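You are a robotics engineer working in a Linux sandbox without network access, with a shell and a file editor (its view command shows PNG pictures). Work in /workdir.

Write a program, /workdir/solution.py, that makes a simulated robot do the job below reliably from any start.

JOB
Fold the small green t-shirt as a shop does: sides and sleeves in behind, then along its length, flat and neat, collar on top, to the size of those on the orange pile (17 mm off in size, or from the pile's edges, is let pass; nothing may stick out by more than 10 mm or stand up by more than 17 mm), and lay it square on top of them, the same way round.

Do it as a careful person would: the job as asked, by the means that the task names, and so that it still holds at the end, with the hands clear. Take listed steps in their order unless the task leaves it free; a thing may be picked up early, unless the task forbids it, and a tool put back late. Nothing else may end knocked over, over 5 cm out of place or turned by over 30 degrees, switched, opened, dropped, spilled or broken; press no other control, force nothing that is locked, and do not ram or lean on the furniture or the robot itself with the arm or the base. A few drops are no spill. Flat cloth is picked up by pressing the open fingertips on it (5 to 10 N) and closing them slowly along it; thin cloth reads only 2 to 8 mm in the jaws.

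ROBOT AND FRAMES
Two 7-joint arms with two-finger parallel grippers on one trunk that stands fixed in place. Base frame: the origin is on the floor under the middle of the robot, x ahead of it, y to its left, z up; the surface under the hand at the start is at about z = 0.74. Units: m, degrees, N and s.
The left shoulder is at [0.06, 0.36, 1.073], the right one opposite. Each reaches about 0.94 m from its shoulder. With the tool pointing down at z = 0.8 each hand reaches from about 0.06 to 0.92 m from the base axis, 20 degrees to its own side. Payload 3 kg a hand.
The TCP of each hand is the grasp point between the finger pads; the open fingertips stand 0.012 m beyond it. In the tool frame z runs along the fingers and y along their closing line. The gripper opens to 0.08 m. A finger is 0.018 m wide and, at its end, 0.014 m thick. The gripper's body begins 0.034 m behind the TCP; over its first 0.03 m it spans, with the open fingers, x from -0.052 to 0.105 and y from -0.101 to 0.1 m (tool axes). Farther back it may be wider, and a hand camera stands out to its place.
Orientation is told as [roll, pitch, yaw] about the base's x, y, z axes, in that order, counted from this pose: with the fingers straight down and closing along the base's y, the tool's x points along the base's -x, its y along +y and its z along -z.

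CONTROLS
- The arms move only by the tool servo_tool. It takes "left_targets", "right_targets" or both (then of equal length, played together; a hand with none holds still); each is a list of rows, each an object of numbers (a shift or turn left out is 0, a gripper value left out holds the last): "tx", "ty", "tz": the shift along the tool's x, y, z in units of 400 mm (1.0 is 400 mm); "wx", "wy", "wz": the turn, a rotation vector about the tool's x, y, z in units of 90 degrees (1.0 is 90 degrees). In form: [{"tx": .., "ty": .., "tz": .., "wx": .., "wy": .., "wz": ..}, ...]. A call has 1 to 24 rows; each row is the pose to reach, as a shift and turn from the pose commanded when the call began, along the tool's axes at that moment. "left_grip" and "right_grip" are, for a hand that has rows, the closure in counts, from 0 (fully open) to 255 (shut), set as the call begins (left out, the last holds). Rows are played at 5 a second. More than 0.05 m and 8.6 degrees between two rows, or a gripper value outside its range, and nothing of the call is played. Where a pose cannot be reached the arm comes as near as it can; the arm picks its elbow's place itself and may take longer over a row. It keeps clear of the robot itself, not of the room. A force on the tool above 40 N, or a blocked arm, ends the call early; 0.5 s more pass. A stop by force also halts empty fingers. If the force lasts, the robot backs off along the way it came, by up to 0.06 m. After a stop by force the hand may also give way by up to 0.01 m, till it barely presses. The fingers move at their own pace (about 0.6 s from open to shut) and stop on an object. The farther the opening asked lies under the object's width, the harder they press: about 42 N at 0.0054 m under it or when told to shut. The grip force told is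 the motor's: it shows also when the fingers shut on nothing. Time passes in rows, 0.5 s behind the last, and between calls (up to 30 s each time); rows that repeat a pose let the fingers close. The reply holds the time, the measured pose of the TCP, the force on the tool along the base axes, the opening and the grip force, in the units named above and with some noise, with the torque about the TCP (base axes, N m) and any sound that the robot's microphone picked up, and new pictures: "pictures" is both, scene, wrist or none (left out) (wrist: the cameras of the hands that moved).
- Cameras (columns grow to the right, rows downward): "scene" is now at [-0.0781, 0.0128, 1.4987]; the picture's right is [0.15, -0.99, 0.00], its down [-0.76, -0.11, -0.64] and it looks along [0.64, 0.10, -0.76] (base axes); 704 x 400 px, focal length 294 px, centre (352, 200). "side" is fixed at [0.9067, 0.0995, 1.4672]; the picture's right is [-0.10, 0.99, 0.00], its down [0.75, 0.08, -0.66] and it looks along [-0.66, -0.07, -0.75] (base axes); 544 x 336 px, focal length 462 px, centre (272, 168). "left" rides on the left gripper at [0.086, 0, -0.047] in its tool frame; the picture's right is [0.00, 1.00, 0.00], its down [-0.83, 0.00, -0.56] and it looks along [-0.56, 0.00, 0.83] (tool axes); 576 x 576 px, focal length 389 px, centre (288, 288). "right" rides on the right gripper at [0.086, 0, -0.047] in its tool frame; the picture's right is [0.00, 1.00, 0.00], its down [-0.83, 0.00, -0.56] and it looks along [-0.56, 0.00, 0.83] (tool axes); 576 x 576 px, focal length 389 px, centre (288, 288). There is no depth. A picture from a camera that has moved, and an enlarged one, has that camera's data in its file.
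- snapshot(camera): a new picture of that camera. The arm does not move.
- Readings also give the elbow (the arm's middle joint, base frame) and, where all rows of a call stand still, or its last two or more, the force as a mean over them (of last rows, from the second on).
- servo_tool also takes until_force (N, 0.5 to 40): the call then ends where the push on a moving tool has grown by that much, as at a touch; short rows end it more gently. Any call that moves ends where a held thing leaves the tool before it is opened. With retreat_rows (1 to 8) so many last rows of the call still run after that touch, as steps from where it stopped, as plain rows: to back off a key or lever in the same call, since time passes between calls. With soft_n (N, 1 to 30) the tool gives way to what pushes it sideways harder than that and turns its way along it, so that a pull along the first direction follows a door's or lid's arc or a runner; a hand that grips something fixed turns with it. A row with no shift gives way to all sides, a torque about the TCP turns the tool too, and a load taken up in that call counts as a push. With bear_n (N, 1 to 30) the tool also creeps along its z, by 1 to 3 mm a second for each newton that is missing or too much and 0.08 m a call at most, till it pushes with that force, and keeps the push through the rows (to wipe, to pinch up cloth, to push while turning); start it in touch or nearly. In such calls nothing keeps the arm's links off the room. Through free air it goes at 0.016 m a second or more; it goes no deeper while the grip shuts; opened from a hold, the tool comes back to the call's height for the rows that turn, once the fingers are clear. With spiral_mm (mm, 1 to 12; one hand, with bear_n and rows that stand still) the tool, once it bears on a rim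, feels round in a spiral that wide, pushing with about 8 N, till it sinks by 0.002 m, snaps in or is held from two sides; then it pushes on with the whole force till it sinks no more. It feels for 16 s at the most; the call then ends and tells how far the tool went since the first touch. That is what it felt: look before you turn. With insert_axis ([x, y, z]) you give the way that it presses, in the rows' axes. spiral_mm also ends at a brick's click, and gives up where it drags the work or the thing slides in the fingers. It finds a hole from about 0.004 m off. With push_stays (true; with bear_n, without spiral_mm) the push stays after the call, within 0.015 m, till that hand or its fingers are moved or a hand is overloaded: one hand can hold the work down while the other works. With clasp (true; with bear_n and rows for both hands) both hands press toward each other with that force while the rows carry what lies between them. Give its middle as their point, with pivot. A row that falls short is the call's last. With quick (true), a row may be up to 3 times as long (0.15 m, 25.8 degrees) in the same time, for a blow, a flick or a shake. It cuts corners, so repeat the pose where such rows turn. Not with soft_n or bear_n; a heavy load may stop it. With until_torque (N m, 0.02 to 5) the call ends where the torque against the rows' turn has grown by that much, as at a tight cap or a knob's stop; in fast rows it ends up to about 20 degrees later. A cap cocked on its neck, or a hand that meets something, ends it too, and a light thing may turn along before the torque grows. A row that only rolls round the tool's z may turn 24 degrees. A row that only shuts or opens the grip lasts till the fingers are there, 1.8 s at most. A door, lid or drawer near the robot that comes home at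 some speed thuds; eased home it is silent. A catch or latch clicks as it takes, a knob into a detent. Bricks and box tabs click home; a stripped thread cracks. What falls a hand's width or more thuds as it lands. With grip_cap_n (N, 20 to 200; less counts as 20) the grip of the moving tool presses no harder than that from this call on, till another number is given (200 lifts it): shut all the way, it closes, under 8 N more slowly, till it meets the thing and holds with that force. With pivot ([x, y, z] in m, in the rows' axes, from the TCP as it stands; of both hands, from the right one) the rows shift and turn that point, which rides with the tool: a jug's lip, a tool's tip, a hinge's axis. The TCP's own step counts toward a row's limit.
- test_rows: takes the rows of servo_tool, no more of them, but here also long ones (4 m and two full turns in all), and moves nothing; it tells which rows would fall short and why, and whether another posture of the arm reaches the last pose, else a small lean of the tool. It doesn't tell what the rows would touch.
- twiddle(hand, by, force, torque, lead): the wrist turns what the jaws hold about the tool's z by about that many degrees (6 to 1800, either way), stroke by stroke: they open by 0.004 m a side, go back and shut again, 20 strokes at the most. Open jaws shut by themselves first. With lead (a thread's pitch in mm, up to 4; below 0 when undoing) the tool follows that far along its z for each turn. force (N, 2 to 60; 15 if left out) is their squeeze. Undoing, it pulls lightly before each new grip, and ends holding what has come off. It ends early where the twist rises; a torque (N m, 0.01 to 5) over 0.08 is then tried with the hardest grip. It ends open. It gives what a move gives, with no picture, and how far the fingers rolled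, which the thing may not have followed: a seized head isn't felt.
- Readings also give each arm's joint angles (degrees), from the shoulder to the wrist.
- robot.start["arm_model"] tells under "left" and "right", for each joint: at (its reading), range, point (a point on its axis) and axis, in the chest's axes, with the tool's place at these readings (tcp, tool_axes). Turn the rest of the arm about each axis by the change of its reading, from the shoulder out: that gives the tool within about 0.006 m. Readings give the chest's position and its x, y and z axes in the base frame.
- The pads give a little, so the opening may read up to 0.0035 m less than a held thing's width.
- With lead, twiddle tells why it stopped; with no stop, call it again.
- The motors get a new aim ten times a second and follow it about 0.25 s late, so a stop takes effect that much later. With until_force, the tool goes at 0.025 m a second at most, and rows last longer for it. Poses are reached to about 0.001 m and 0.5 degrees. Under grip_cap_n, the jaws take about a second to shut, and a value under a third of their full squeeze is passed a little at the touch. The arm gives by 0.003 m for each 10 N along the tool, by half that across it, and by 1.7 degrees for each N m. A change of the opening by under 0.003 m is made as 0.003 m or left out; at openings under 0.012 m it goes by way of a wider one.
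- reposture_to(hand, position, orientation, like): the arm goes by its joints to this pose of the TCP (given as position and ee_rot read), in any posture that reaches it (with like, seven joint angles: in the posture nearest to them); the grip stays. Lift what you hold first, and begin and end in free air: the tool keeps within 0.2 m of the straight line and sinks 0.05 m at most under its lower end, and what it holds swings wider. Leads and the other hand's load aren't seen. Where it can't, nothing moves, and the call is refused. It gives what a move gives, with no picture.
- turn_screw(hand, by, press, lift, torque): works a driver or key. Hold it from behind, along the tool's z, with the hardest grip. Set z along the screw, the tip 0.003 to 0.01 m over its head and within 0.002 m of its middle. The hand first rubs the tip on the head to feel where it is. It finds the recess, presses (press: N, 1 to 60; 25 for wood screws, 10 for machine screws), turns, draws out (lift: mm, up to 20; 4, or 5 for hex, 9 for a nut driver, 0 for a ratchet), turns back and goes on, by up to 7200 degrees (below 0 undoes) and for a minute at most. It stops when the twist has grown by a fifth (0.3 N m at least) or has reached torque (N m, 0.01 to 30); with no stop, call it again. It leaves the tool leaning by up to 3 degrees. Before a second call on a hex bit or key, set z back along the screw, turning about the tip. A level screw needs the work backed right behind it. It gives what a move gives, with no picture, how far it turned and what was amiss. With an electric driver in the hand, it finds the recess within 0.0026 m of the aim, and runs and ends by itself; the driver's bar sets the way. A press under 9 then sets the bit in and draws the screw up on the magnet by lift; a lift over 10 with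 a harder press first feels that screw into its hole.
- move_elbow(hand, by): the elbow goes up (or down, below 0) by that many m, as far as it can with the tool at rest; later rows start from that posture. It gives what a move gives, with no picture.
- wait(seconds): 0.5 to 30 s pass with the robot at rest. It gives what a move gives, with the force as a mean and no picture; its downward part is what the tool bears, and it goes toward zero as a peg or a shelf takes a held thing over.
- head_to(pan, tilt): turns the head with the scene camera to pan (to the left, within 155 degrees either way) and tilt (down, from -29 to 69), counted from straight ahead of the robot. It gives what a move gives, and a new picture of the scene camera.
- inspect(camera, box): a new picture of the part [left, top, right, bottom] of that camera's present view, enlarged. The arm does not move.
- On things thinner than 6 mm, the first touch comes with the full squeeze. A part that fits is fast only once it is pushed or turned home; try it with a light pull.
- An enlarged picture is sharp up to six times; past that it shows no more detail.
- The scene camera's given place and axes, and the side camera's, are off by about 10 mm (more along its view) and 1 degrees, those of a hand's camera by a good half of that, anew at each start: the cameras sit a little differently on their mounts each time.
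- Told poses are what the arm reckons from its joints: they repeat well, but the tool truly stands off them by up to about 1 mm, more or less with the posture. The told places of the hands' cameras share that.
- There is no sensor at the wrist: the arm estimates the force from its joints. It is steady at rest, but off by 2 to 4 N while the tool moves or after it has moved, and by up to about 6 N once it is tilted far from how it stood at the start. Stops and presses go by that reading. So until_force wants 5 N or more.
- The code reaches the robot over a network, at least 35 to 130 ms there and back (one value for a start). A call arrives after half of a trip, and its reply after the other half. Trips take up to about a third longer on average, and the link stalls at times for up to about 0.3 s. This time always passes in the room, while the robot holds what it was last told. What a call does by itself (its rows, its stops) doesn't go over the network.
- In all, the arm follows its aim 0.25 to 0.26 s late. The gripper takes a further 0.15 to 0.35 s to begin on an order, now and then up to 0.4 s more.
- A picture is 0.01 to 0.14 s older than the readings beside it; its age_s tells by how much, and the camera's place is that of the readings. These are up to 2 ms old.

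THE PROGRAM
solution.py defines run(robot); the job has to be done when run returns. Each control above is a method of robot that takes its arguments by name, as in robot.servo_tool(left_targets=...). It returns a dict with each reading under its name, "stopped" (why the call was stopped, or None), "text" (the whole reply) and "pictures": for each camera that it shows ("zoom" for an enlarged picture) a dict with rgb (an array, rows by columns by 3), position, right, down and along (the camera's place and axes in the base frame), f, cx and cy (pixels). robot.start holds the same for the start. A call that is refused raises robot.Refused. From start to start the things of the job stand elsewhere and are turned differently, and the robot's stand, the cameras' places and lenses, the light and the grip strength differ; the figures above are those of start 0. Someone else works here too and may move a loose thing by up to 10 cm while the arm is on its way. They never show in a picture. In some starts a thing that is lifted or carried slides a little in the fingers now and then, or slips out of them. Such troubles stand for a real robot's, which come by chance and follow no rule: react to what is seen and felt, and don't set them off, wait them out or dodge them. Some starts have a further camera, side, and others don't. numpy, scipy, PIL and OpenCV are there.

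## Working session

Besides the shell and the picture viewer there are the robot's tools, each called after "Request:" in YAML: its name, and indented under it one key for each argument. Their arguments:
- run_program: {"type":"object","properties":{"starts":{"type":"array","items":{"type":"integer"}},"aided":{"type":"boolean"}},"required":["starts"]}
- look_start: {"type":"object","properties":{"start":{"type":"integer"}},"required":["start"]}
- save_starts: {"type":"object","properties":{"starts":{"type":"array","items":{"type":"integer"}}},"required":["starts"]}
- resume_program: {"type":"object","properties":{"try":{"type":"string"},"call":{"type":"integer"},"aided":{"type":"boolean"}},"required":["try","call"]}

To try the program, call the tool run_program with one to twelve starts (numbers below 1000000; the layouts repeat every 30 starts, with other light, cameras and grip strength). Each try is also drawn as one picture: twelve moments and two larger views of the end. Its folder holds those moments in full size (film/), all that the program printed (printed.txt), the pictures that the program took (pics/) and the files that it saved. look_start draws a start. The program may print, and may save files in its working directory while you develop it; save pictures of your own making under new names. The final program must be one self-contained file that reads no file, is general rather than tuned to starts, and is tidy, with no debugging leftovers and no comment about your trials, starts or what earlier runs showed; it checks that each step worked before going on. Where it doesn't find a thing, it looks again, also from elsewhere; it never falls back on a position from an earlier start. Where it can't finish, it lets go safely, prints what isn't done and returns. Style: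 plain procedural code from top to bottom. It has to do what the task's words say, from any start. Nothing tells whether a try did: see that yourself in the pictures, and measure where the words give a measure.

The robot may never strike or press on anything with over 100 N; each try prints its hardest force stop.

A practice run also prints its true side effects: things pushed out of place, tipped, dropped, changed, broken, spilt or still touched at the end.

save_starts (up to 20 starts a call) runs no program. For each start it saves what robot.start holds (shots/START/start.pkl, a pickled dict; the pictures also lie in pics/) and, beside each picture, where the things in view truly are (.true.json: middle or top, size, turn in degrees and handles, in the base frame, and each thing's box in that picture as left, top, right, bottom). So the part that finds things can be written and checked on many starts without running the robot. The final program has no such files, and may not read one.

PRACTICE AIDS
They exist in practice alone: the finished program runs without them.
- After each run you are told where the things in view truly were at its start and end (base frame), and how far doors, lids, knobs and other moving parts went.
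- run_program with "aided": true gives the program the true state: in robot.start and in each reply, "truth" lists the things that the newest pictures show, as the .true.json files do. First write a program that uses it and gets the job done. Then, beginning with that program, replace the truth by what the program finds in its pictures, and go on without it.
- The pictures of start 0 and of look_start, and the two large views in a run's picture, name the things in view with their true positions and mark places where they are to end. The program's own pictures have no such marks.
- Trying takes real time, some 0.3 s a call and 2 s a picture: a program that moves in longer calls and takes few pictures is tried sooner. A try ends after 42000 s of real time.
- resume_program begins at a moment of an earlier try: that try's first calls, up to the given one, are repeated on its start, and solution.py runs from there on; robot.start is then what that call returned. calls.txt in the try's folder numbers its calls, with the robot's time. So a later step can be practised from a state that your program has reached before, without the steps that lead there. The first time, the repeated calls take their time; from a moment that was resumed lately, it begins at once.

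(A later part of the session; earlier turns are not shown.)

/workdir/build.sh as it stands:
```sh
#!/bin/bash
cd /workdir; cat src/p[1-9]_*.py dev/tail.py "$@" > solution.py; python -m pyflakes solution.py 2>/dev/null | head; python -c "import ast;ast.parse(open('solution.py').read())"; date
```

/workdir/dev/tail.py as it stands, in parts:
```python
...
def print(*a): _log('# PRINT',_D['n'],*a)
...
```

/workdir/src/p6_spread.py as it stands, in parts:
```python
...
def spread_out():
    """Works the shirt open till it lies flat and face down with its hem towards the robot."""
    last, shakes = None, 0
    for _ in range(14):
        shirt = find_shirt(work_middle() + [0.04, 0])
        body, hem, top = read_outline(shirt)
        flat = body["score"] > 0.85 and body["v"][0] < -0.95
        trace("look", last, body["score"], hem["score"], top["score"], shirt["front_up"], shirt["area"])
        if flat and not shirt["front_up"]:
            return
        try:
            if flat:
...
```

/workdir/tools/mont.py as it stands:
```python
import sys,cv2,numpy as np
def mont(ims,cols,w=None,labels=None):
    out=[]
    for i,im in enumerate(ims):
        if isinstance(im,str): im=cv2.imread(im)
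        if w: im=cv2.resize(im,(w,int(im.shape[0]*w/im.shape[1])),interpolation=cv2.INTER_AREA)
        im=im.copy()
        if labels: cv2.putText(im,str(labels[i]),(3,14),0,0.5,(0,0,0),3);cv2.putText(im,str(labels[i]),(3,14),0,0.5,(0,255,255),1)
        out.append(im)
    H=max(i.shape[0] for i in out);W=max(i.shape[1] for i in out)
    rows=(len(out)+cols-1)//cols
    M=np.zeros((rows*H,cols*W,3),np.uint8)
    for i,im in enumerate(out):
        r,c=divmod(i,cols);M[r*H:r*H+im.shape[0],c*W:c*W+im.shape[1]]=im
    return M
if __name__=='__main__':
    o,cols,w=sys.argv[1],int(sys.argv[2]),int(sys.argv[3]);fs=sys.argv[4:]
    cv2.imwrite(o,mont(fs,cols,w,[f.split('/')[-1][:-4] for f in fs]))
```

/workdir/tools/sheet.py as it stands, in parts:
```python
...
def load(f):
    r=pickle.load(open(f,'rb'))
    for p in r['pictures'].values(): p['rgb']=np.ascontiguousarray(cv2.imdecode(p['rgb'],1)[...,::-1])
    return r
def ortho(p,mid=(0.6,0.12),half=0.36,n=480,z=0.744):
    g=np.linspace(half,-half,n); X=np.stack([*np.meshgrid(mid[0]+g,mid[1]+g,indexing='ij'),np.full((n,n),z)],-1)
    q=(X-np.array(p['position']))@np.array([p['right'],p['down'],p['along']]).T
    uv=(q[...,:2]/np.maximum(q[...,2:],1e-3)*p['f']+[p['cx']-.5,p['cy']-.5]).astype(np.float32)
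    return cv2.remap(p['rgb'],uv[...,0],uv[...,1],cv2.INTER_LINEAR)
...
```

```bash
cd /workdir && sed -i 's/for _ in range(14):/for _ in range(8):/' src/p6_spread.py && ./build.sh
```

```text
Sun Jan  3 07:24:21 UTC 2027
```

Request:
run_program:
  starts: [30,31,32,34,36,41,46,53]
  aided: true

```text
start 30: the program ran to its end; ended at 302 s after 144 calls; force stops 0; side effects: none; picture: runs/017_start30/film.png
truly, at the start (base frame, m): small green t-shirt middle [0.542, 0.08, 0.766], its own corners (two of the hem, then the upper outer ends) [[0.559, 0.072, 0.741], [0.529, 0.132, 0.741], [0.51, 0.169, 0.745], [0.603, 0.002, 0.741]], the middle of its top edge [0.549, 0.194, 0.741], 24% lying open; folded orange t-shirt middle [0.535, -0.307, 0.771], turned -101.0 degrees; folded orange t-shirt middle [0.545, -0.309, 0.75], turned -103.0 degrees
truly, at the end (base frame, m): small green t-shirt middle [0.629, 0.083, 0.745], its own corners (two of the hem, then the upper outer ends) [[0.406, -0.072, 0.742], [0.395, 0.222, 0.746], [0.706, 0.303, 0.741], [0.712, -0.111, 0.741]], the middle of its top edge [0.824, 0.087, 0.747], 94% lying open; folded orange t-shirt middle [0.535, -0.307, 0.771], turned -101.0 degrees; folded orange t-shirt middle [0.545, -0.309, 0.75], turned -103.0 degrees

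start 31: the program ran to its end; ended at 315 s after 158 calls; force stops 0; side effects: none; picture: runs/017_start31/film.png
truly, at the start (base frame, m): small green t-shirt middle [0.579, -0.043, 0.766], its own corners (two of the hem, then the upper outer ends) [[0.595, -0.053, 0.741], [0.573, 0.01, 0.741], [0.558, 0.05, 0.745], [0.63, -0.127, 0.741]], the middle of its top edge [0.6, 0.07, 0.741], 24% lying open; folded orange t-shirt middle [0.634, -0.336, 0.771], turned -93.0 degrees; folded orange t-shirt middle [0.644, -0.336, 0.75], turned -96.0 degrees
truly, at the end (base frame, m): small green t-shirt middle [0.533, 0.061, 0.744], its own corners (two of the hem, then the upper outer ends) [[0.748, 0.222, 0.742], [0.726, -0.073, 0.754], [0.442, -0.172, 0.743], [0.475, 0.217, 0.76]], the middle of its top edge [0.334, 0.058, 0.742], 88% lying open; folded orange t-shirt middle [0.634, -0.336, 0.771], turned -93.0 degrees; folded orange t-shirt middle [0.644, -0.336, 0.75], turned -96.0 degrees

start 32: the program ran to its end; ended at 249 s after 127 calls; force stops 0; side effects: none; picture: runs/017_start32/film.png
truly, at the start (base frame, m): small green t-shirt middle [0.533, -0.029, 0.766], its own corners (two of the hem, then the upper outer ends) [[0.549, -0.041, 0.741], [0.532, 0.024, 0.741], [0.521, 0.065, 0.745], [0.576, -0.118, 0.741]], the middle of its top edge [0.565, 0.081, 0.741], 24% lying open; folded orange t-shirt middle [0.602, -0.403, 0.771], turned -122.0 degrees; folded orange t-shirt middle [0.61, -0.4, 0.75], turned -125.0 degrees
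truly, at the end (base frame, m): small green t-shirt middle [0.505, 0.109, 0.752], its own corners (two of the hem, then the upper outer ends) [[0.388, 0.144, 0.752], [0.386, 0.107, 0.742], [0.505, 0.148, 0.75], [0.508, 0.098, 0.759]], the middle of its top edge [0.41, 0.106, 0.742], 27% lying open; folded orange t-shirt middle [0.602, -0.403, 0.771], turned -122.0 degrees; folded orange t-shirt middle [0.61, -0.4, 0.75], turned -125.0 degrees

start 34: the program ran to its end; ended at 330 s after 168 calls; force stops 0; side effects: none; picture: runs/017_start34/film.png
truly, at the start (base frame, m): small green t-shirt middle [0.553, -0.028, 0.766], its own corners (two of the hem, then the upper outer ends) [[0.571, -0.034, 0.741], [0.536, 0.023, 0.741], [0.514, 0.059, 0.745], [0.621, -0.1, 0.741]], the middle of its top edge [0.551, 0.087, 0.741], 24% lying open; folded orange t-shirt middle [0.646, -0.262, 0.771], turned -72.0 degrees; folded orange t-shirt middle [0.655, -0.251, 0.75], turned -75.0 degrees
truly, at the end (base frame, m): small green t-shirt middle [0.492, 0.113, 0.746], its own corners (two of the hem, then the upper outer ends) [[0.407, 0.375, 0.749], [0.571, 0.156, 0.759], [0.392, -0.101, 0.777], [0.706, 0.198, 0.742]], the middle of its top edge [0.579, -0.03, 0.742], 63% lying open

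start 36: the program ran to its end; ended at 352 s after 180 calls; force stops 0; side effects: none; picture: runs/017_start36/film.png
truly, at the start (base frame, m): small green t-shirt middle [0.697, -0.148, 0.766], its own corners (two of the hem, then the upper outer ends) [[0.713, -0.158, 0.741], [0.691, -0.095, 0.741], [0.676, -0.055, 0.745], [0.748, -0.233, 0.741]], the middle of its top edge [0.718, -0.035, 0.741], 24% lying open; folded orange t-shirt middle [0.702, -0.458, 0.771], turned -100.0 degrees; folded orange t-shirt middle [0.712, -0.461, 0.75], turned -103.0 degrees
truly, at the end (base frame, m): small green t-shirt middle [0.548, 0.082, 0.746], its own corners (two of the hem, then the upper outer ends) [[0.743, 0.25, 0.742], [0.751, -0.069, 0.746], [0.444, -0.163, 0.746], [0.46, 0.294, 0.748]], the middle of its top edge [0.534, 0.063, 0.742], 72% lying open; folded orange t-shirt middle [0.702, -0.458, 0.771], turned -100.0 degrees; folded orange t-shirt middle [0.712, -0.461, 0.75], turned -103.0 degrees

start 41: the program ran to its end; ended at 125 s after 73 calls; force stops 0; side effects: none; picture: runs/017_start41/film.png
truly, at the start (base frame, m): small green t-shirt middle [0.633, 0.043, 0.766], its own corners (two of the hem, then the upper outer ends) [[0.65, 0.036, 0.741], [0.618, 0.094, 0.741], [0.597, 0.131, 0.745], [0.697, -0.032, 0.741]], the middle of its top edge [0.636, 0.158, 0.741], 24% lying open; folded orange t-shirt middle [0.622, -0.247, 0.771], turned -94.0 degrees; folded orange t-shirt middle [0.632, -0.248, 0.75], turned -96.0 degrees
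truly, at the end (base frame, m): small green t-shirt middle [0.645, 0.129, 0.744], its own corners (two of the hem, then the upper outer ends) [[0.435, -0.031, 0.757], [0.422, 0.269, 0.752], [0.78, 0.3, 0.76], [0.762, -0.099, 0.755]], the middle of its top edge [0.842, 0.139, 0.742], 96% lying open; folded orange t-shirt middle [0.622, -0.247, 0.771], turned -94.0 degrees

start 46: the program ran to its end; ended at 214 s after 116 calls; force stops 0; side effects: none; picture: runs/017_start46/film.png
truly, at the start (base frame, m): small green t-shirt middle [0.501, -0.029, 0.766], its own corners (two of the hem, then the upper outer ends) [[0.52, -0.033, 0.741], [0.478, 0.019, 0.741], [0.451, 0.052, 0.745], [0.577, -0.092, 0.741]], the middle of its top edge [0.484, 0.085, 0.741], 24% lying open; folded orange t-shirt middle [0.49, -0.471, 0.771], turned -108.0 degrees; folded orange t-shirt middle [0.499, -0.469, 0.75], turned -111.0 degrees
truly, at the end (base frame, m): small green t-shirt middle [0.604, 0.045, 0.748], its own corners (two of the hem, then the upper outer ends) [[0.383, 0.019, 0.755], [0.394, 0.055, 0.755], [0.723, 0.02, 0.76], [0.703, 0.092, 0.753]], the middle of its top edge [0.8, 0.047, 0.742], 50% lying open

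start 53: the program ran to its end; ended at 362 s after 187 calls; force stops 0; side effects: none; picture: runs/017_start53/film.png
truly, at the start (base frame, m): small green t-shirt middle [0.585, 0.115, 0.766], its own corners (two of the hem, then the upper outer ends) [[0.6, 0.103, 0.741], [0.587, 0.169, 0.741], [0.579, 0.21, 0.745], [0.623, 0.024, 0.741]], the middle of its top edge [0.624, 0.224, 0.741], 24% lying open; folded orange t-shirt middle [0.521, -0.227, 0.771], turned -68.0 degrees; folded orange t-shirt middle [0.529, -0.219, 0.75], turned -71.0 degrees
truly, at the end (base frame, m): small green t-shirt middle [0.46, 0.155, 0.747], its own corners (two of the hem, then the upper outer ends) [[0.4, 0.428, 0.743], [0.598, 0.253, 0.744], [0.46, -0.065, 0.747], [0.626, 0.204, 0.741]], the middle of its top edge [0.475, -0.008, 0.742], 52% lying open; folded orange t-shirt middle [0.521, -0.227, 0.771], turned -68.0 degrees; folded orange t-shirt middle [0.529, -0.219, 0.75], turned -71.0 degrees
```

```bash
cd /workdir; for s in 30 31 32 34 36 41 46 53; do echo == $s; grep -E '^#|STOP' runs/017_start$s/log.txt | grep -vE 'survey|END' | sed -E 's/ l:\[.*STOP/ STOP/' | cut -c1-130 | tr '\n' ';' | sed 's/# //g'; echo; done
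```

```text
== 30
32 pile [0.536,-0.3069] -10.13 [0.2258,0.1835] [0.0124,0.0234,0.018,0.0152] True;34 look None 0.2582 0.5016 0.623 False 0.0349;38 pinch [0.0026];42 tail [0.5547,0.1722] [0.0777,0.997];47 pinch [0.0044];[49] t=71.8 w=368 carry<carry_pair<hold_by_tip_and_tail<shake_out STOP stopped in row 13 (right hand): the force on the tool chang;49 span 0.471;57 look ends 0.3325 0.6705 0.8037 False 0.0496;61 pinch [0.0052,0.003];69 look shoulders 0.488 0.7667 0.8266 True 0.105;73 pinch [0.0034];77 tail [0.5301,0.219] [0.2604,0.9655];82 pinch [0.003];[84] t=148.3 w=823 carry<carry_pair<hold_by_tip_and_tail<shake_out STOP stopped in row 17 (right hand): the force on the tool chan;84 span 0.504;92 look ends 0.4278 0.6874 0.8649 False 0.0848;96 pinch [0.0029,0.0023];104 look shoulders 0.5198 0.8783 0.7767 True 0.1187;108 pinch [0.0042,0.0036];114 look hem 0.5314 0.8639 0.8376 False 0.1228;118 pinch [0.003,0.0034];124 look shoulders 0.6697 0.8701 0.6267 True 0.1201;128 pinch [0.004,0.0029];134 look hem 0.8319 0.9591 0.8703 False 0.1423;138 pinch [0.0025,0.0023];PRINT 142 Not done: the shirt would not lie flat.;
== 31
32 pile [0.6306,-0.3364] -2.518 [0.2217,0.1831] [0.0123,0.0196,0.0171,0.0152] True;34 look None 0.2521 0.4821 0.6096 False 0.0351;38 pinch [0.0027];42 tail [0.5499,0.1592] [0.204,0.979];47 pinch [0.003];[49] t=68.3 w=312 carry<carry_pair<hold_by_tip_and_tail<shake_out STOP stopped in row 14 (right hand): the force on the tool chang;49 span 0.476;59 look ends 0.5207 0.6549 0.9811 False 0.1073;63 pinch [0.003,0.0023];69 look shoulders 0.7317 0.7757 0.7715 True 0.1286;73 pinch [0.0029];77 tail [0.5168,0.1458] [-0.1436,0.9896];82 pinch [0.0049];[84] t=140.4 w=697 carry<carry_pair<hold_by_tip_and_tail<shake_out STOP stopped in row 12 (right hand): the force on the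 tool chan;84 span 0.458;92 look ends 0.3444 0.7023 0.8273 False 0.0756;96 pinch [0.0025,0.0025];104 look shoulders 0.694 0.7195 0.7473 True 0.1288;108 pinch [0.003];PRINT 110 Spreading the shirt: a hand fell short of its place.;115 look ends 0.2344 0.4633 0.5719 False 0.0245;[117] t=216.1 w=1120 pinch<hold_by_tip_and_tail<shake_out<spread_out STOP stopped in row 5 (right hand): the force on the tool cha;119 pinch [0.0029];PRINT 120 Spreading the shirt: a hand fell short of its place.;125 look ends 0.2556 0.4532 0.5601 False 0.0265;129 pinch [0.0027];133 tail [0.5126,0.197] [-0.268,0.9634];138 pinch [0.0027];[140] t=272.2 w=1644 carry<carry_pair<hold_by_tip_and_tail<shake_out STOP stopped in row 18 (left hand): the force on the tool cha;140 span 0.5161;148 look ends 0.451 0.6846 0.77 True 0.0994;152 pinch [0.0027,0.003];PRINT 156 Not done: the shirt would not lie flat.;
== 32
32 pile [0.6005,-0.4001] -32.19 [0.2211,0.1849] [0.0139,0.0187,0.0163,0.0165] True;36 look None 0.2601 0.4898 0.6063 False 0.0348;40 pinch [0.0029];44 tail [0.5073,0.1344] [-0.4155,0.9096];49 pinch [0.0027];[51] t=71.0 w=351 carry<carry_pair<hold_by_tip_and_tail<shake_out STOP stopped in row 15 (left hand): the force on the tool change;51 span 0.4859;61 look ends 0.4399 0.6389 0.8524 False 0.0997;65 pinch [0.0031,0.0034];73 look shoulders 0.8137 0.8117 0.847 True 0.1312;77 pinch [0.0032,0.0034];83 look hem 0.8717 0.8849 0.9009 False 0.1374;85 fold 1 0.2151 0.1158 0.0909;85 fold 1 0.1423 0.4151 0.0829;89 pinch [0.0032,0.0043];94 fold -1 0.1711 0.115 0.0981;94 fold -1 0.1435 0.41 0.1008;98 pinch [0.0051,0.0032];103 strip [0.1761,0.175,0.1739,0.168,0.1591] 0.4407 [-1.,-0.0024];107 pinch [0.0043,0.0051];112 packet [0.7108,0.0479] 2.16 [0.2231,0.1838] [[0.5963,0.1362],[0.6037,-0.0462]];120 packet [0.4904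,0.1088] 177 [0.2238,0.1852] [[0.5935,0.0112],[0.6076,0.1923]];122 pile [0.6009,-0.4] -32.7 [0.2214,0.1832] [0.0133,0.0184,0.0175,0.0169] True;122 push right 90 [0.6613,-0.1816] 1.803 0;124 pile [0.6013,-0.4005] -32.19 [0.2203,0.1845] [0.0121,0.0184,0.0187,0.0165] False;PRINT 125 Not done: a hand fell short of its place.;PRINT 127 While clearing the hands: a hand fell short of its place.;
== 34
32 pile [0.642,-0.2629] 17.5 [0.2205,0.1835] [0.016,0.0122,0.018,0.0179] True;36 look None 0.2577 0.4863 0.6236 False 0.0346;40 pinch [0.0033];44 tail [0.4976,0.2262] [-0.3695,0.9292];49 pinch [0.003];[51] t=73.0 w=331 carry<carry_pair<hold_by_tip_and_tail<shake_out STOP stopped in row 12 (left hand): the force on the tool change;51 span 0.456;61 look ends 0.4793 0.6515 0.8464 False 0.1016;65 pinch [0.003,0.0037];75 look shoulders 0.8442 0.778 0.8874 True 0.1338;79 pinch [0.0026];83 tail [0.5271,0.2389] [0.0338,0.9994];88 pinch [0.003];[90] t=149.7 w=733 carry<carry_pair<hold_by_tip_and_tail<shake_out STOP stopped in row 15 (left hand): the force on the tool chang;90 span 0.4801;98 look ends 0.3937 0.7251 0.804 False 0.0823;102 pinch [0.0037,0.0026];110 look shoulders 0.3746 0.6676 0.6871 True 0.0806;114 pinch [0.0026];118 tail [0.4781,0.2907] [0.3245,0.9459];123 pinch [0.003];125 span 0.5375;133 look ends 0.4857 0.6954 0.8808 True 0.0926;PRINT 134 Spreading the shirt: a hand fell short of its place.;140 look shoulders 0.4855 0.6802 0.8813 True 0.0927;144 pinch [0.0041];148 tail [0.4843,0.2748] [-0.0538,0.9985];153 pinch [0.0026];[155] t=298.1 w=1700 carry<carry_pair<hold_by_tip_and_tail<shake_out STOP stopped in row 15 (left hand): the force on the tool cha;155 span 0.4806;163 look ends 0.4369 0.6867 0.7931 True 0.0928;PRINT 164 Spreading the shirt: a hand fell short of its place.;PRINT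 166 Not done: the shirt would not lie flat.;
== 36
32 pile [0.6997,-0.4552] -10.76 [0.2229,0.1874] [0.0124,0.0183,0.0187,0.017] True;34 pile [0.7017,-0.4571] -10.1 [0.2242,0.1852] [0.0121,0.0205,0.0176,0.0154] True;38 look None 0.2588 0.4926 0.6167 False 0.0351;42 pinch [0.0029];46 tail [0.5182,0.1695] [-0.2527,0.9676];51 pinch [0.0032];[53] t=75.0 w=355 carry<carry_pair<hold_by_tip_and_tail<shake_out STOP stopped in row 15 (right hand): the force on the tool chang;53 span 0.4888;61 look ends 0.5324 0.6363 0.9262 False 0.1047;65 pinch [0.0029,0.0023];75 look shoulders 0.6195 0.6575 0.9168 True 0.132;79 pinch [0.0026];83 tail [0.5796,0.227] [0.2061,0.9785];88 pinch [0.0026];[90] t=148.8 w=724 carry<carry_pair<hold_by_tip_and_tail<shake_out STOP stopped in row 19 (right hand): the force on the tool chan;90 span 0.5159;98 look ends 0.4067 0.6873 0.8914 False 0.0914;102 pinch [0.0026,0.0023];110 look shoulders 0.5693 0.7051 0.9027 True 0.1329;114 pinch [0.0023];118 tail [0.5264,0.1866] [0.1965,0.9805];123 pinch [0.0029];[125] t=227.5 w=1236 carry<carry_pair<hold_by_tip_and_tail<shake_out STOP stopped in row 17 (right hand): the force on the tool ch;125 span 0.4995;133 look ends 0.4123 0.6736 0.8925 False 0.0908;137 pinch [0.0026,0.0023];147 look shoulders 0.7128 0.5698 0.8213 True 0.1299;151 pinch [0.0029];PRINT 152 Spreading the shirt: a hand fell short of its place.;PRINT 153 While putting the shirt down: a hand fell short of its place.;159 look ends 0.2724 0.5433 0.659 False 0.0395;163 pinch [0.0026];167 tail [0.4969,0.166] [0.1524,0.9883];172 pinch [0.0035];[174] t=336.1 w=1851 carry<carry_pair<hold_by_tip_and_tail<shake_out STOP stopped in row 16 (left hand): the force on the tool cha;174 span 0.4854;PRINT 178 Not done: the shirt would not lie flat.;
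== 41
32 pile [0.6184,-0.2466] -3.556 [0.2226,0.1844] [0.0113,0.019,0.0195,0.0176] True;34 look None 0.2484 0.4725 0.6126 False 0.0344;38 pinch [0.0048];42 tail [0.5614,0.2225] [0.2397,0.9708];47 pinch [0.003];[49] t=70.1 w=391 carry<carry_pair<hold_by_tip_and_tail<shake_out STOP stopped in row 12 (right hand): the force on the tool chang;49 span 0.4478;59 look ends 0.6812 0.9054 0.575 False 0.1046;63 pinch [0.0042,0.0045];69 look hem 0.959 0.9553 0.896 False 0.1407;71 fold 1 0.1709 0.115 0.0907;71 fold 1 0.1452 0.4072 0.0827;PRINT 71 Not done: the hands would meet.;
== 46
32 pile [0.4898,-0.4688] 162.2 [0.2218,0.1888] [0.0394,0.0207,0.0138,0.0185] False;34 pile [0.4873,-0.4708] -17.99 [0.2221,0.1839] [0.0115,0.02,0.0178,0.0165] True;38 look None 0.2587 0.497 0.604 False 0.0347;42 pinch [0.0034];46 tail [0.4893,0.1445] [-0.3177,0.9482];51 pinch [0.0022];[53] t=76.9 w=374 carry<carry_pair<hold_by_tip_and_tail<shake_out STOP stopped in row 11 (left hand): the force on the tool change;53 span 0.4439;61 look ends 0.3413 0.7048 0.6451 False 0.05;65 pinch [0.0042];69 tail [0.4622,0.1574] [0.3894,0.9211];74 pinch [0.0028];[76] t=129.0 w=762 carry<carry_pair<hold_by_tip_and_tail<shake_out STOP stopped in row 11 (left hand): the force on the tool chang;76 span 0.4429;86 look ends 0.6782 0.9126 0.5524 False 0.1061;90 pinch [0.0025,0.0031];96 look hem 0.934 0.9684 0.9134 False 0.1399;98 fold 1 0.1747 0.115 0.0904;98 fold 1 0.1441 0.4091 0.0824;102 pinch [0.0036,0.0028];107 fold -1 0.2257 0.1251 0.0996;107 fold -1 0.1456 0.4118 0.0941;111 pinch [0.0036,0.0022];PRINT 114 Not done: a hand fell short of its place.;PRINT 116 While clearing the hands: a hand fell short of its place.;
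== 53
32 pile [0.5199,-0.2252] 20.93 [0.2232,0.1859] [0.0176,0.0136,0.0199,0.0209] False;34 pile [0.5184,-0.226] 21.43 [0.2199,0.1836] [0.0148,0.0149,0.0188,0.0167] True;36 look None 0.2563 0.496 0.6063 False 0.0348;40 pinch [0.0036];44 tail [0.5029,0.2647] [0.0878,0.9961];49 pinch [0.004];[51] t=66.2 w=326 carry<carry_pair<hold_by_tip_and_tail<shake_out STOP stopped in row 9 (right hand): the force on the tool change;51 span 0.4245;59 look ends 0.3641 0.7334 0.6047 False 0.0532;63 pinch [0.0036];67 tail [0.5346,0.2816] [-0.0669,0.9978];72 pinch [0.0032];[74] t=111.9 w=633 carry<carry_pair<hold_by_tip_and_tail<shake_out STOP stopped in row 14 (right hand): the force on the tool chan;74 span 0.4775;82 look ends 0.5062 0.6042 0.9073 False 0.1006;86 pinch [0.0032,0.0025];94 look shoulders 0.6319 0.689 0.8507 True 0.1318;98 pinch [0.0025];102 tail [0.5788,0.325] [0.5811,0.8138];107 pinch [0.0036];[109] t=194.0 w=1060 carry<carry_pair<hold_by_tip_and_tail<shake_out STOP stopped in row 19 (right hand): the force on the tool ch;109 span 0.5262;117 look ends 0.5072 0.6852 0.8792 False 0.0865;121 pinch [0.0043,0.004];131 look shoulders 0.456 0.7835 0.7127 True 0.1048;135 pinch [0.004];139 tail [0.5332,0.2528] [-0.0425,0.9991];144 pinch [0.0032];[146] t=274.6 w=1823 carry<carry_pair<hold_by_tip_and_tail<shake_out STOP stopped in row 15 (left hand): the force on the tool cha;146 span 0.4754;154 look ends 0.5141 0.7608 0.8492 False 0.0805;158 pinch [0.0032,0.004];166 look shoulders 0.5617 0.6545 0.6316 True 0.1225;170 pinch [0.0025];174 tail [0.5315,0.2766] [-0.2023,0.9793];179 pinch [0.004];[181] t=349.7 w=2204 carry<carry_pair<hold_by_tip_and_tail<shake_out STOP stopped in row 15 (left hand): the force on the tool cha;181 span 0.4791;PRINT 185 Not done: the shirt would not lie flat.;
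```

```bash
cd /workdir && cat > tools/looks.py <<'E'
# looks.py out pat cols width [slice] [half]: top views of the shirt looks only (one row per start)
import sys;sys.path.insert(0,'/workdir/tools')
from sheet import *
out,pat,cols,w=sys.argv[1],sys.argv[2],int(sys.argv[3]),int(sys.argv[4])
sl=eval('slice(%s)'%sys.argv[5]) if len(sys.argv)>5 else slice(None)
half=float(sys.argv[6]) if len(sys.argv)>6 else 0.29
ims=[];lab=[]
for d in sorted(sum([glob.glob('/workdir/runs/'+q) for q in pat.split(',')],[]),key=lambda s:int(re.findall(r'start(\d+)',s)[0])):
    row=[]; log=open(d+'/log.txt').read()
    for m in re.finditer(r'^# (\d+) (look|fold|strip|packet|laid)\b ?(\S*)',log,re.M):
        n=int(m.group(1)); f=d+'/r%03d.pkl'%n
        if row and row[-1][2]==n: continue
        try: r=load(f)
        except FileNotFoundError: continue
        p=list(r['pictures'].values())[0]
        t=[t for t in r.get('truth') or [] if 'green' in t['name']]
        z=0.746
        if t: mid=t[0]['centre'][:2]; z=t[0]['centre'][2]
        elif m.group(2) in('packet',): mid=eval(m.group(3))
        else: mid=(0.58,0.1)
        im=ortho(p,mid,half,z=z)[...,::-1]; im=np.clip(im*(185/max(np.percentile(im,80),50)),0,255).astype(np.uint8)
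        row.append((im,d.split('start')[1]+':%d %s'%(n,m.group(3)[:4] if m.group(2)=='look' else m.group(2))+(' z%.3f'%t[0]['top_z'] if t else ''),n))
    row=row[sl]
    while len(row)%cols and len(row)>1 and cols%len(row): row.append((np.zeros((8,8,3),np.uint8),'',0))
    ims+=[a[0] for a in row];lab+=[a[1] for a in row]
cv2.imwrite(out,mont(ims,cols,w,lab))
E
python tools/looks.py view/a.png '017_*' 8 228 1,9
```

```text
(no output)
```

View /workdir/view/a.png

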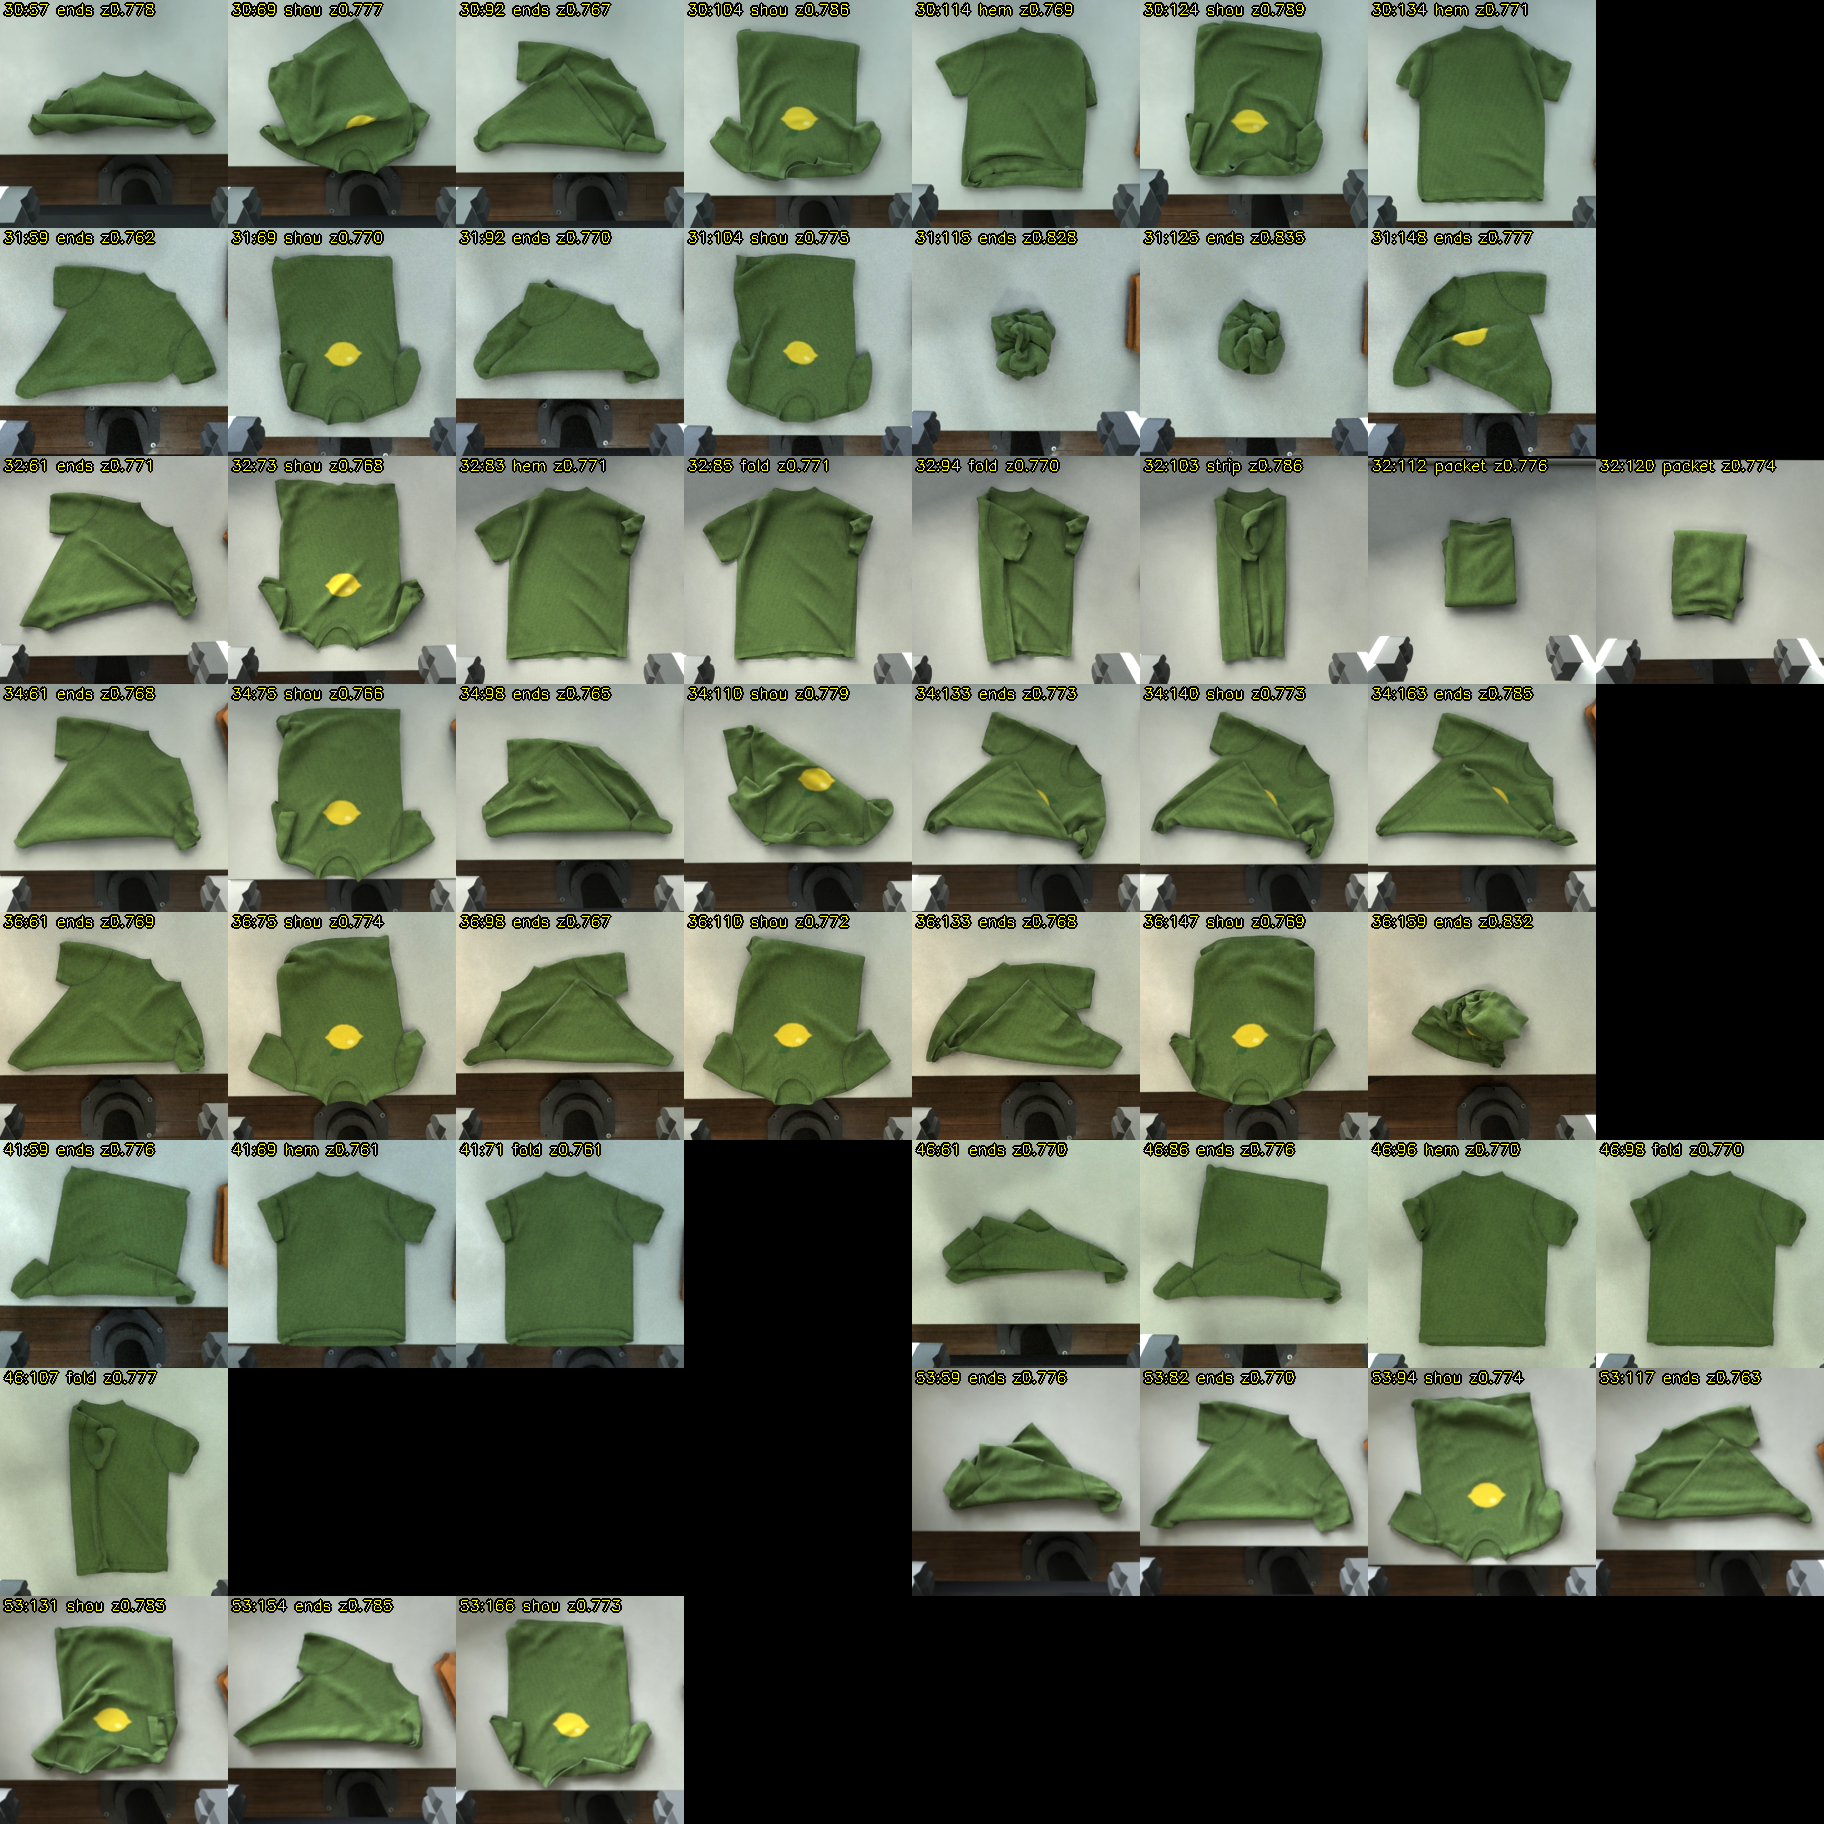

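```bash
cd /workdir && cat > tools/at.sh <<'E'
#!/bin/bash
# at.sh run_start from to
awk -v a=$2 -v b=$3 '/^\[[0-9]+\]/{n=substr($1,2)+0} n>=a&&n<=b' /workdir/runs/$1/log.txt | grep -vE "${4:-T green|T orange|XXX}" | sed -E 's/ w=[0-9]+//; s/<(spread_out|fold_and_lay|persist|run|experiment)//g; s/-0\.([],])/0\1/g; s/0\.([],])/0\1/g' | cut -c1-260
E
chmod +x tools/at.sh; tools/at.sh 017_start31 108 110; echo; tools/at.sh 017_start31 119 120; echo;  tools/at.sh 017_start34 132 134; echo; tools/at.sh 017_start36 151 153; echo; tools/at.sh 017_start32 123 127; echo; tools/at.sh 017_start46 111 116
```

```text
[108] t=192.8 stay<pinch<hold_by_tip_and_tail<shake_out l:[0.3999,0.5198,1.049][0,0,-60] F[-2,0,-1] w0.0401 r:[0.4082,-0.1038,0.7545][0,0,135] F[2,0,7] w0.003 
    q [27,-44,-48,149,-34,68,-58] [151,-45,-127,140,-77,35,-46]
# 108 pinch [0.003]
[109] t=199.0 carry<hold_by_tip_and_tail<shake_out l:[0.3999,0.5198,1.049][0,0,-60] F[-2,2,0] w0.0401 r:[0.5057,0.1069,1.168][5,-4,0] F[2,-1,0] w0.003 
    q [27,-44,-48,149,-34,68,-58] [164,-41,-93,89,-43,83,71]
[110] t=199.8 carry<hold_by_tip_and_tail<shake_out l:[0.3999,0.5198,1.049][0,0,-60] F[-2,2,0] w0.0401 r:[0.5054,0.1072,1.169][5,-4,0] F[2,-2,0] w0.003 
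    TXT right hand out of reach, approached as far as the arm can: row 1 (row 1: joint 1 at its end (1 is at the shoulder); short by 0.038 m and 2.0 degrees)
    q [27,-44,-48,149,-34,68,-58] [164,-41,-93,89,-43,83,71]
# PRINT 110 Spreading the shirt: a hand fell short of its place.

[119] t=219.4 stay<pinch<hold_by_tip_and_tail<shake_out l:[0.3996,0.52,1.05][0,0,-60] F[-3,0,-2] w0.0401 r:[0.4933,-0.0143,0.764][0,0,128] F[2,0,5] w0.0029 
    q [27,-44,-48,149,-34,67,-58] [149,-81,-107,118,-90,70,-43]
# 119 pinch [0.0029]
[120] t=225.0 carry<hold_by_tip_and_tail<shake_out l:[0.3996,0.5203,1.05][0,0,-60] F[-1,-1,0] w0.0401 r:[0.5031,0.1104,1.177][6,-5,0] F[2,1,-1] w0.0025 
    TXT right hand out of reach, approached as far as the arm can: row 24 (row 24: joint 1 at its end (1 is at the shoulder); short by 0.031 m and 1.0 degrees)
    q [27,-44,-48,149,-34,67,-58] [164,-41,-92,88,-43,83,71]
# PRINT 120 Spreading the shirt: a hand fell short of its place.

[132] t=246.7 travel<look_down<search<find_shirt l:[0.4295,0.1411,1.173][0,34,-180] F[-1,1,2] w0.0799 r:[0.4001,-0.5201,1.049][0,0,60] F[-1,0,-1] w0.0799 
    q [157,61,-131,148,41,50,-179] [19,-39,-41,150,-27,64,-63]
[133] t=246.7 photograph<look_down<search<find_shirt 
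# 133 look ends 0.4857 0.6954 0.8808 True 0.0926
[134] t=251.6 travel<pinch<pinch_pair<hold_by_shoulders l:[0.6432,0.1156,0.8808][0,0,-118] F[0,2,1] w0.04 r:[0.4557,-0.0629,0.8913][0,0,21] F[0,0,0] w0.04 
    TXT right hand out of reach, approached as far as the arm can: row 9 (row 9: the arm would meet the other arm; short by 0.032 m and 3.0 degrees)
    q [77,51,-63,105,54,59,-127] [44,8,-7,138,2,33,14]
# PRINT 134 Spreading the shirt: a hand fell short of its place.

[151] t=282.8 stay<pinch<hold_by_tip_and_tail<shake_out l:[0.3974,0.5195,1.05][0,0,-60] F[1,1,1] w0.04 r:[0.78,-0.087,0.7567][0,-4,56] F[-2,1,8] w0.0029 
    q [2,-33,-26,151,-16,60,-72] [164,-99,-94,60,-95,78,-12]
# 151 pinch [0.0029]
[152] t=287.2 carry<hold_by_tip_and_tail<shake_out l:[0.3977,0.5195,1.05][0,0,-60] F[1,1,1] w0.04 r:[0.5594,0.0976,1.15][7,-7,0] F[1,1,-4] w0.0029 
    TXT right hand out of reach, approached as far as the arm can: row 15 (row 15: joint 1 at its end (1 is at the shoulder); short by 0.015 m and 1.0 degrees)
    q [2,-33,-26,151,-16,60,-72] [164,-50,-91,86,-54,82,70]
# PRINT 152 Spreading the shirt: a hand fell short of its place.
[153] t=288.7 put_down_and_clear l:[0.3977,0.5195,1.05][0,0,-60] F[0,0,0] w0.04 r:[0.5612,0.0945,1.151][7,-7,0] F[-1,2,-3] w0.0029 
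    TXT right hand out of reach, approached as far as the arm can: row 1 (row 1: joint 1 at its end (1 is at the shoulder); short by 0.031 m and 5.0 degrees)
    q [2,-33,-26,151,-16,60,-72] [164,-50,-91,86,-54,83,70]
# PRINT 153 While putting the shirt down: a hand fell short of its place.

[123] t=240.1 travel<push<slide_pile<fetch_pile l:[0.4005,0.519,1.05][0,0,-60] F[-3,0,1] w0.0799 r:[0.5314,-0.5094,0.9805][0,30,-123] F[-3,0,-1] w0.0801 
    q [-141,55,124,148,-45,76,-48] [-23,-2,-2,138,42,48,68]
[124] t=240.1 photograph<push<slide_pile<fetch_pile 
# 124 pile [0.6013,-0.4005] -32.19 [0.2203,0.1845] [0.0121,0.0184,0.0187,0.0165] False
[125] t=245.4 push<slide_pile<fetch_pile l:[0.4004,0.5195,1.05][0,0,-60] F[-2,0,0] w0.0799 r:[0.5316,-0.5087,0.952][-29,9,163] F[-2,0,-2] w0.0801 
    TXT right hand out of reach, approached as far as the arm can: row 10 (row 10: joint 7 at its end (1 is at the shoulder); short by 0.003 m and 8.0 degrees)
    q [-141,55,124,148,-45,76,-48] [-122,-58,85,134,85,91,119]
# PRINT 125 Not done: a hand fell short of its place.
[126] t=246.8 stay<put_down_and_clear l:[0.4009,0.5194,1.05][0,0,-60] F[-1,-1,1] w0.0399 r:[0.5316,-0.5086,0.9521][-29,9,163] F[-2,0,-2] w0.0399 
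    q [-141,55,124,147,-45,76,-48] [-122,-58,85,134,85,91,119]
[127] t=248.6 travel<put_down_and_clear l:[0.4009,0.5193,1.05][0,0,-60] F[0,0,1] w0.0799 r:[0.5304,-0.5095,0.9526][-29,9,163] F[-2,0,-1] w0.0801 
    TXT right hand out of reach, approached as far as the arm can: row 2 (row 2: joint 7 at its end (1 is at the shoulder); short by 0.02 m and 13.0 degrees)
    q [-141,55,124,147,-45,76,-48] [-123,-68,83,134,91,101,118]
# PRINT 127 While clearing the hands: a hand fell short of its place.
# END

[111] t=202.7 stay<pinch<fold_side l:[0.3984,-0.0939,0.7564][0,0,1] F[-2,1,10] w0.0022 r:[0.6867,-0.1661,0.7543][0,0,1] F[2,1,7] w0.0036 
    q [51,35,2,121,-2,24,56] [28,47,-11,100,15,35,7]
# 111 pinch [0.0036,0.0022]
[112] t=206.6 carry<fold_side l:[0.3966,-0.0095,0.7605][0,0,1] F[0,-2,3] w0.0022 r:[0.6808,0.0606,0.767][0,0,1] F[0,1,0] w0.0036 
    q [46,28,1,135,-2,16,50] [40,61,-9,70,10,51,28]
[113] t=208.5 stay<let_go<fold_side l:[0.3965,-0.0094,0.7594][0,0,1] F[1,-2,2] w0.0202 r:[0.6808,0.0606,0.7665][0,0,1] F[1,2,1] w0.0196 
    q [46,29,1,135,-2,16,50] [40,61,-9,70,10,51,28]
[114] t=210.9 let_go<fold_side l:[0.396,0.0259,0.8018][0,0,1] F[0,-2,0] w0.0202 r:[0.6796,0.0956,0.8185][0,0,1] F[0,1,0] w0.0196 
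    TXT left hand out of reach, approached as far as the arm can: row 4 (row 4: the arm would meet the other arm; short by 0.011 m and 0.0 degrees)
    q [85,24,-35,140,36,24,20] [42,59,-9,64,9,57,31]
# PRINT 114 Not done: a hand fell short of its place.
[115] t=212.1 stay<put_down_and_clear l:[0.3959,0.0257,0.8018][0,0,1] F[0,-2,0] w0.0403 r:[0.6796,0.0956,0.8191][0,0,1] F[1,0,-1] w0.0395 
    q [85,24,-35,140,36,24,20] [42,59,-9,64,9,57,31]
[116] t=213.5 travel<put_down_and_clear l:[0.3959,0.026,0.8169][0,0,1] F[0,-1,-1] w0.0801 r:[0.68,0.0958,0.8805][0,0,1] F[1,0,-1] w0.0795 
    TXT left hand out of reach, approached as far as the arm can: row 1 (row 1: the arm would meet the other arm; short by 0.063 m and 0.0 degrees)
    q [87,22,-38,140,32,25,23] [42,54,-9,65,8,62,32]
# PRINT 116 While clearing the hands: a hand fell short of its place.
# END
```

```bash
cd /workdir && python - <<'E'
import re,glob
for d in sorted(glob.glob('runs/017_*')):
    L=open(d+'/log.txt').read().split('\n'); prev={0:None,1:None}; out=[]
    for i,l in enumerate(L):
        if l.startswith('['): cur=l
        if l.startswith('    q'):
            qs=[eval(x.replace('-0.,','0,')) for x in l.split()[1:]]
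            for h in (0,1):
                f=abs(qs[h][2])>85
                if prev[h] is not None and f!=prev[h][0]:
                    out.append('%s %s %s %s->%s'%(cur.split()[0],'lr'[h],cur.split()[3][:28],[int(a) for a in prev[h][1][:3]],[int(a) for a in qs[h][:3]]))
                prev[h]=(f,qs[h])
    print(d,len(out)); print('\n'.join('  '+o for o in out[:7]))
E
grep -h -A6 "test_rows" dev/*.py | head -30; grep -rh "TXT" runs/017_*/log.txt | sed -E 's/[0-9.]+/N/g' | sort | uniq -c | sort -rn | cut -c1-220 | head -20
```

```text
runs/017_start30 0

runs/017_start31 6
  [105] r travel<pinch<hold_by_tip_and [37, -52, -55]->[147, -32, -120]
  [113] r travel<put_down_and_clear<sp [164, -72, -110]->[58, -83, -61]
  [116] r travel<pinch<hold_by_tip_and [58, -83, -62]->[147, -79, -102]
  [123] r travel<put_down_and_clear<sp [164, -72, -111]->[58, -83, -61]
  [149] l travel<pinch<pinch_pair<hold [95, -43, -41]->[135, -30, -130]
  [158] l travel<put_down_and_clear<ru [119, -26, -100]->[47, -64, -60]
runs/017_start32 1
  [119] l travel<look_down<search<find [-32, 34, 59]->[-95, 41, 139]
runs/017_start34 13
  [106] l let_go<lay_toward_robot<hold [64, 25, -33]->[119, 10, -95]
  [120] l pinch<hold_by_tip_and_tail<s [104, 58, -88]->[97, 60, -75]
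  [124] l carry<carry_pair<hold_by_tip [92, 64, -66]->[95, 53, -110]
  [126] l carry<carry_pair<lay_toward_ [87, 49, -110]->[37, 54, -75]
  [129] l let_go<lay_toward_robot<hold [77, 50, -63]->[92, 45, -86]
  [134] l travel<pinch<pinch_pair<hold [157, 61, -131]->[77, 51, -63]
  [136] l travel<put_down_and_clear<sp [77, 51, -63]->[96, 49, -128]
runs/017_start36 8
  [95] r travel<look_down<search<find [91, 19, -62]->[118, 36, -145]
  [99] r travel<pinch<pinch_pair<hold [117, 36, -144]->[56, 63, -35]
  [107] r travel<look_down<search<find [96, 25, -54]->[115, 36, -143]
  [111] r travel<pinch<hold_by_tip_and [115, 36, -143]->[46, 64, -41]
  [130] r travel<look_down<search<find [96, 23, -66]->[117, 36, -144]
  [134] r travel<pinch<pinch_pair<hold [117, 36, -144]->[58, 62, -38]
  [142] r travel<look_down<search<find [95, 24, -53]->[116, 36, -144]
runs/017_start41 0

runs/017_start46 0

runs/017_start53 23
  [108] l carry<carry_pair<hold_by_tip [47, 39, -36]->[113, 23, -118]
  [114] l travel<look_down<search<find [70, -14, -90]->[83, -42, -47]
  [118] l travel<pinch<pinch_pair<hold [78, -52, -36]->[121, -21, -129]
  [126] l travel<look_down<search<find [92, -25, -91]->[90, -48, -50]
  [140] l pinch<hold_by_tip_and_tail<s [74, -70, -63]->[120, -32, -108]
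  [145] l carry<carry_pair<hold_by_tip [138, -46, -131]->[80, -34, -68]
  [146] r carry<carry_pair<hold_by_tip [102, 35, -82]->[107, 32, -89]
     12     TXT stopped in row N (right hand): the force on the tool changed by as much as was asked; the commanded pose now lies on the row's line, as far along as the tool got
     10     TXT stopped in row N (left hand): the force on the tool changed by as much as was asked; the commanded pose now lies on the row's line, as far along as the tool got
      6     TXT right hand out of reach, approached as far as the arm can: row N (row N: joint N at its end (N is at the shoulder); short by N m and N degrees)
      2     TXT right hand out of reach, approached as far as the arm can: row N (row N: the arm would meet the other arm; short by N m and N degrees)
      2     TXT left hand out of reach, approached as far as the arm can: row N (row N: the arm would meet the other arm; short by N m and N degrees)
      1     TXT right hand out of reach, approached as far as the arm can: row N (row N: joint N, N at its end (N is at the shoulder); short by N m and N degrees)
```

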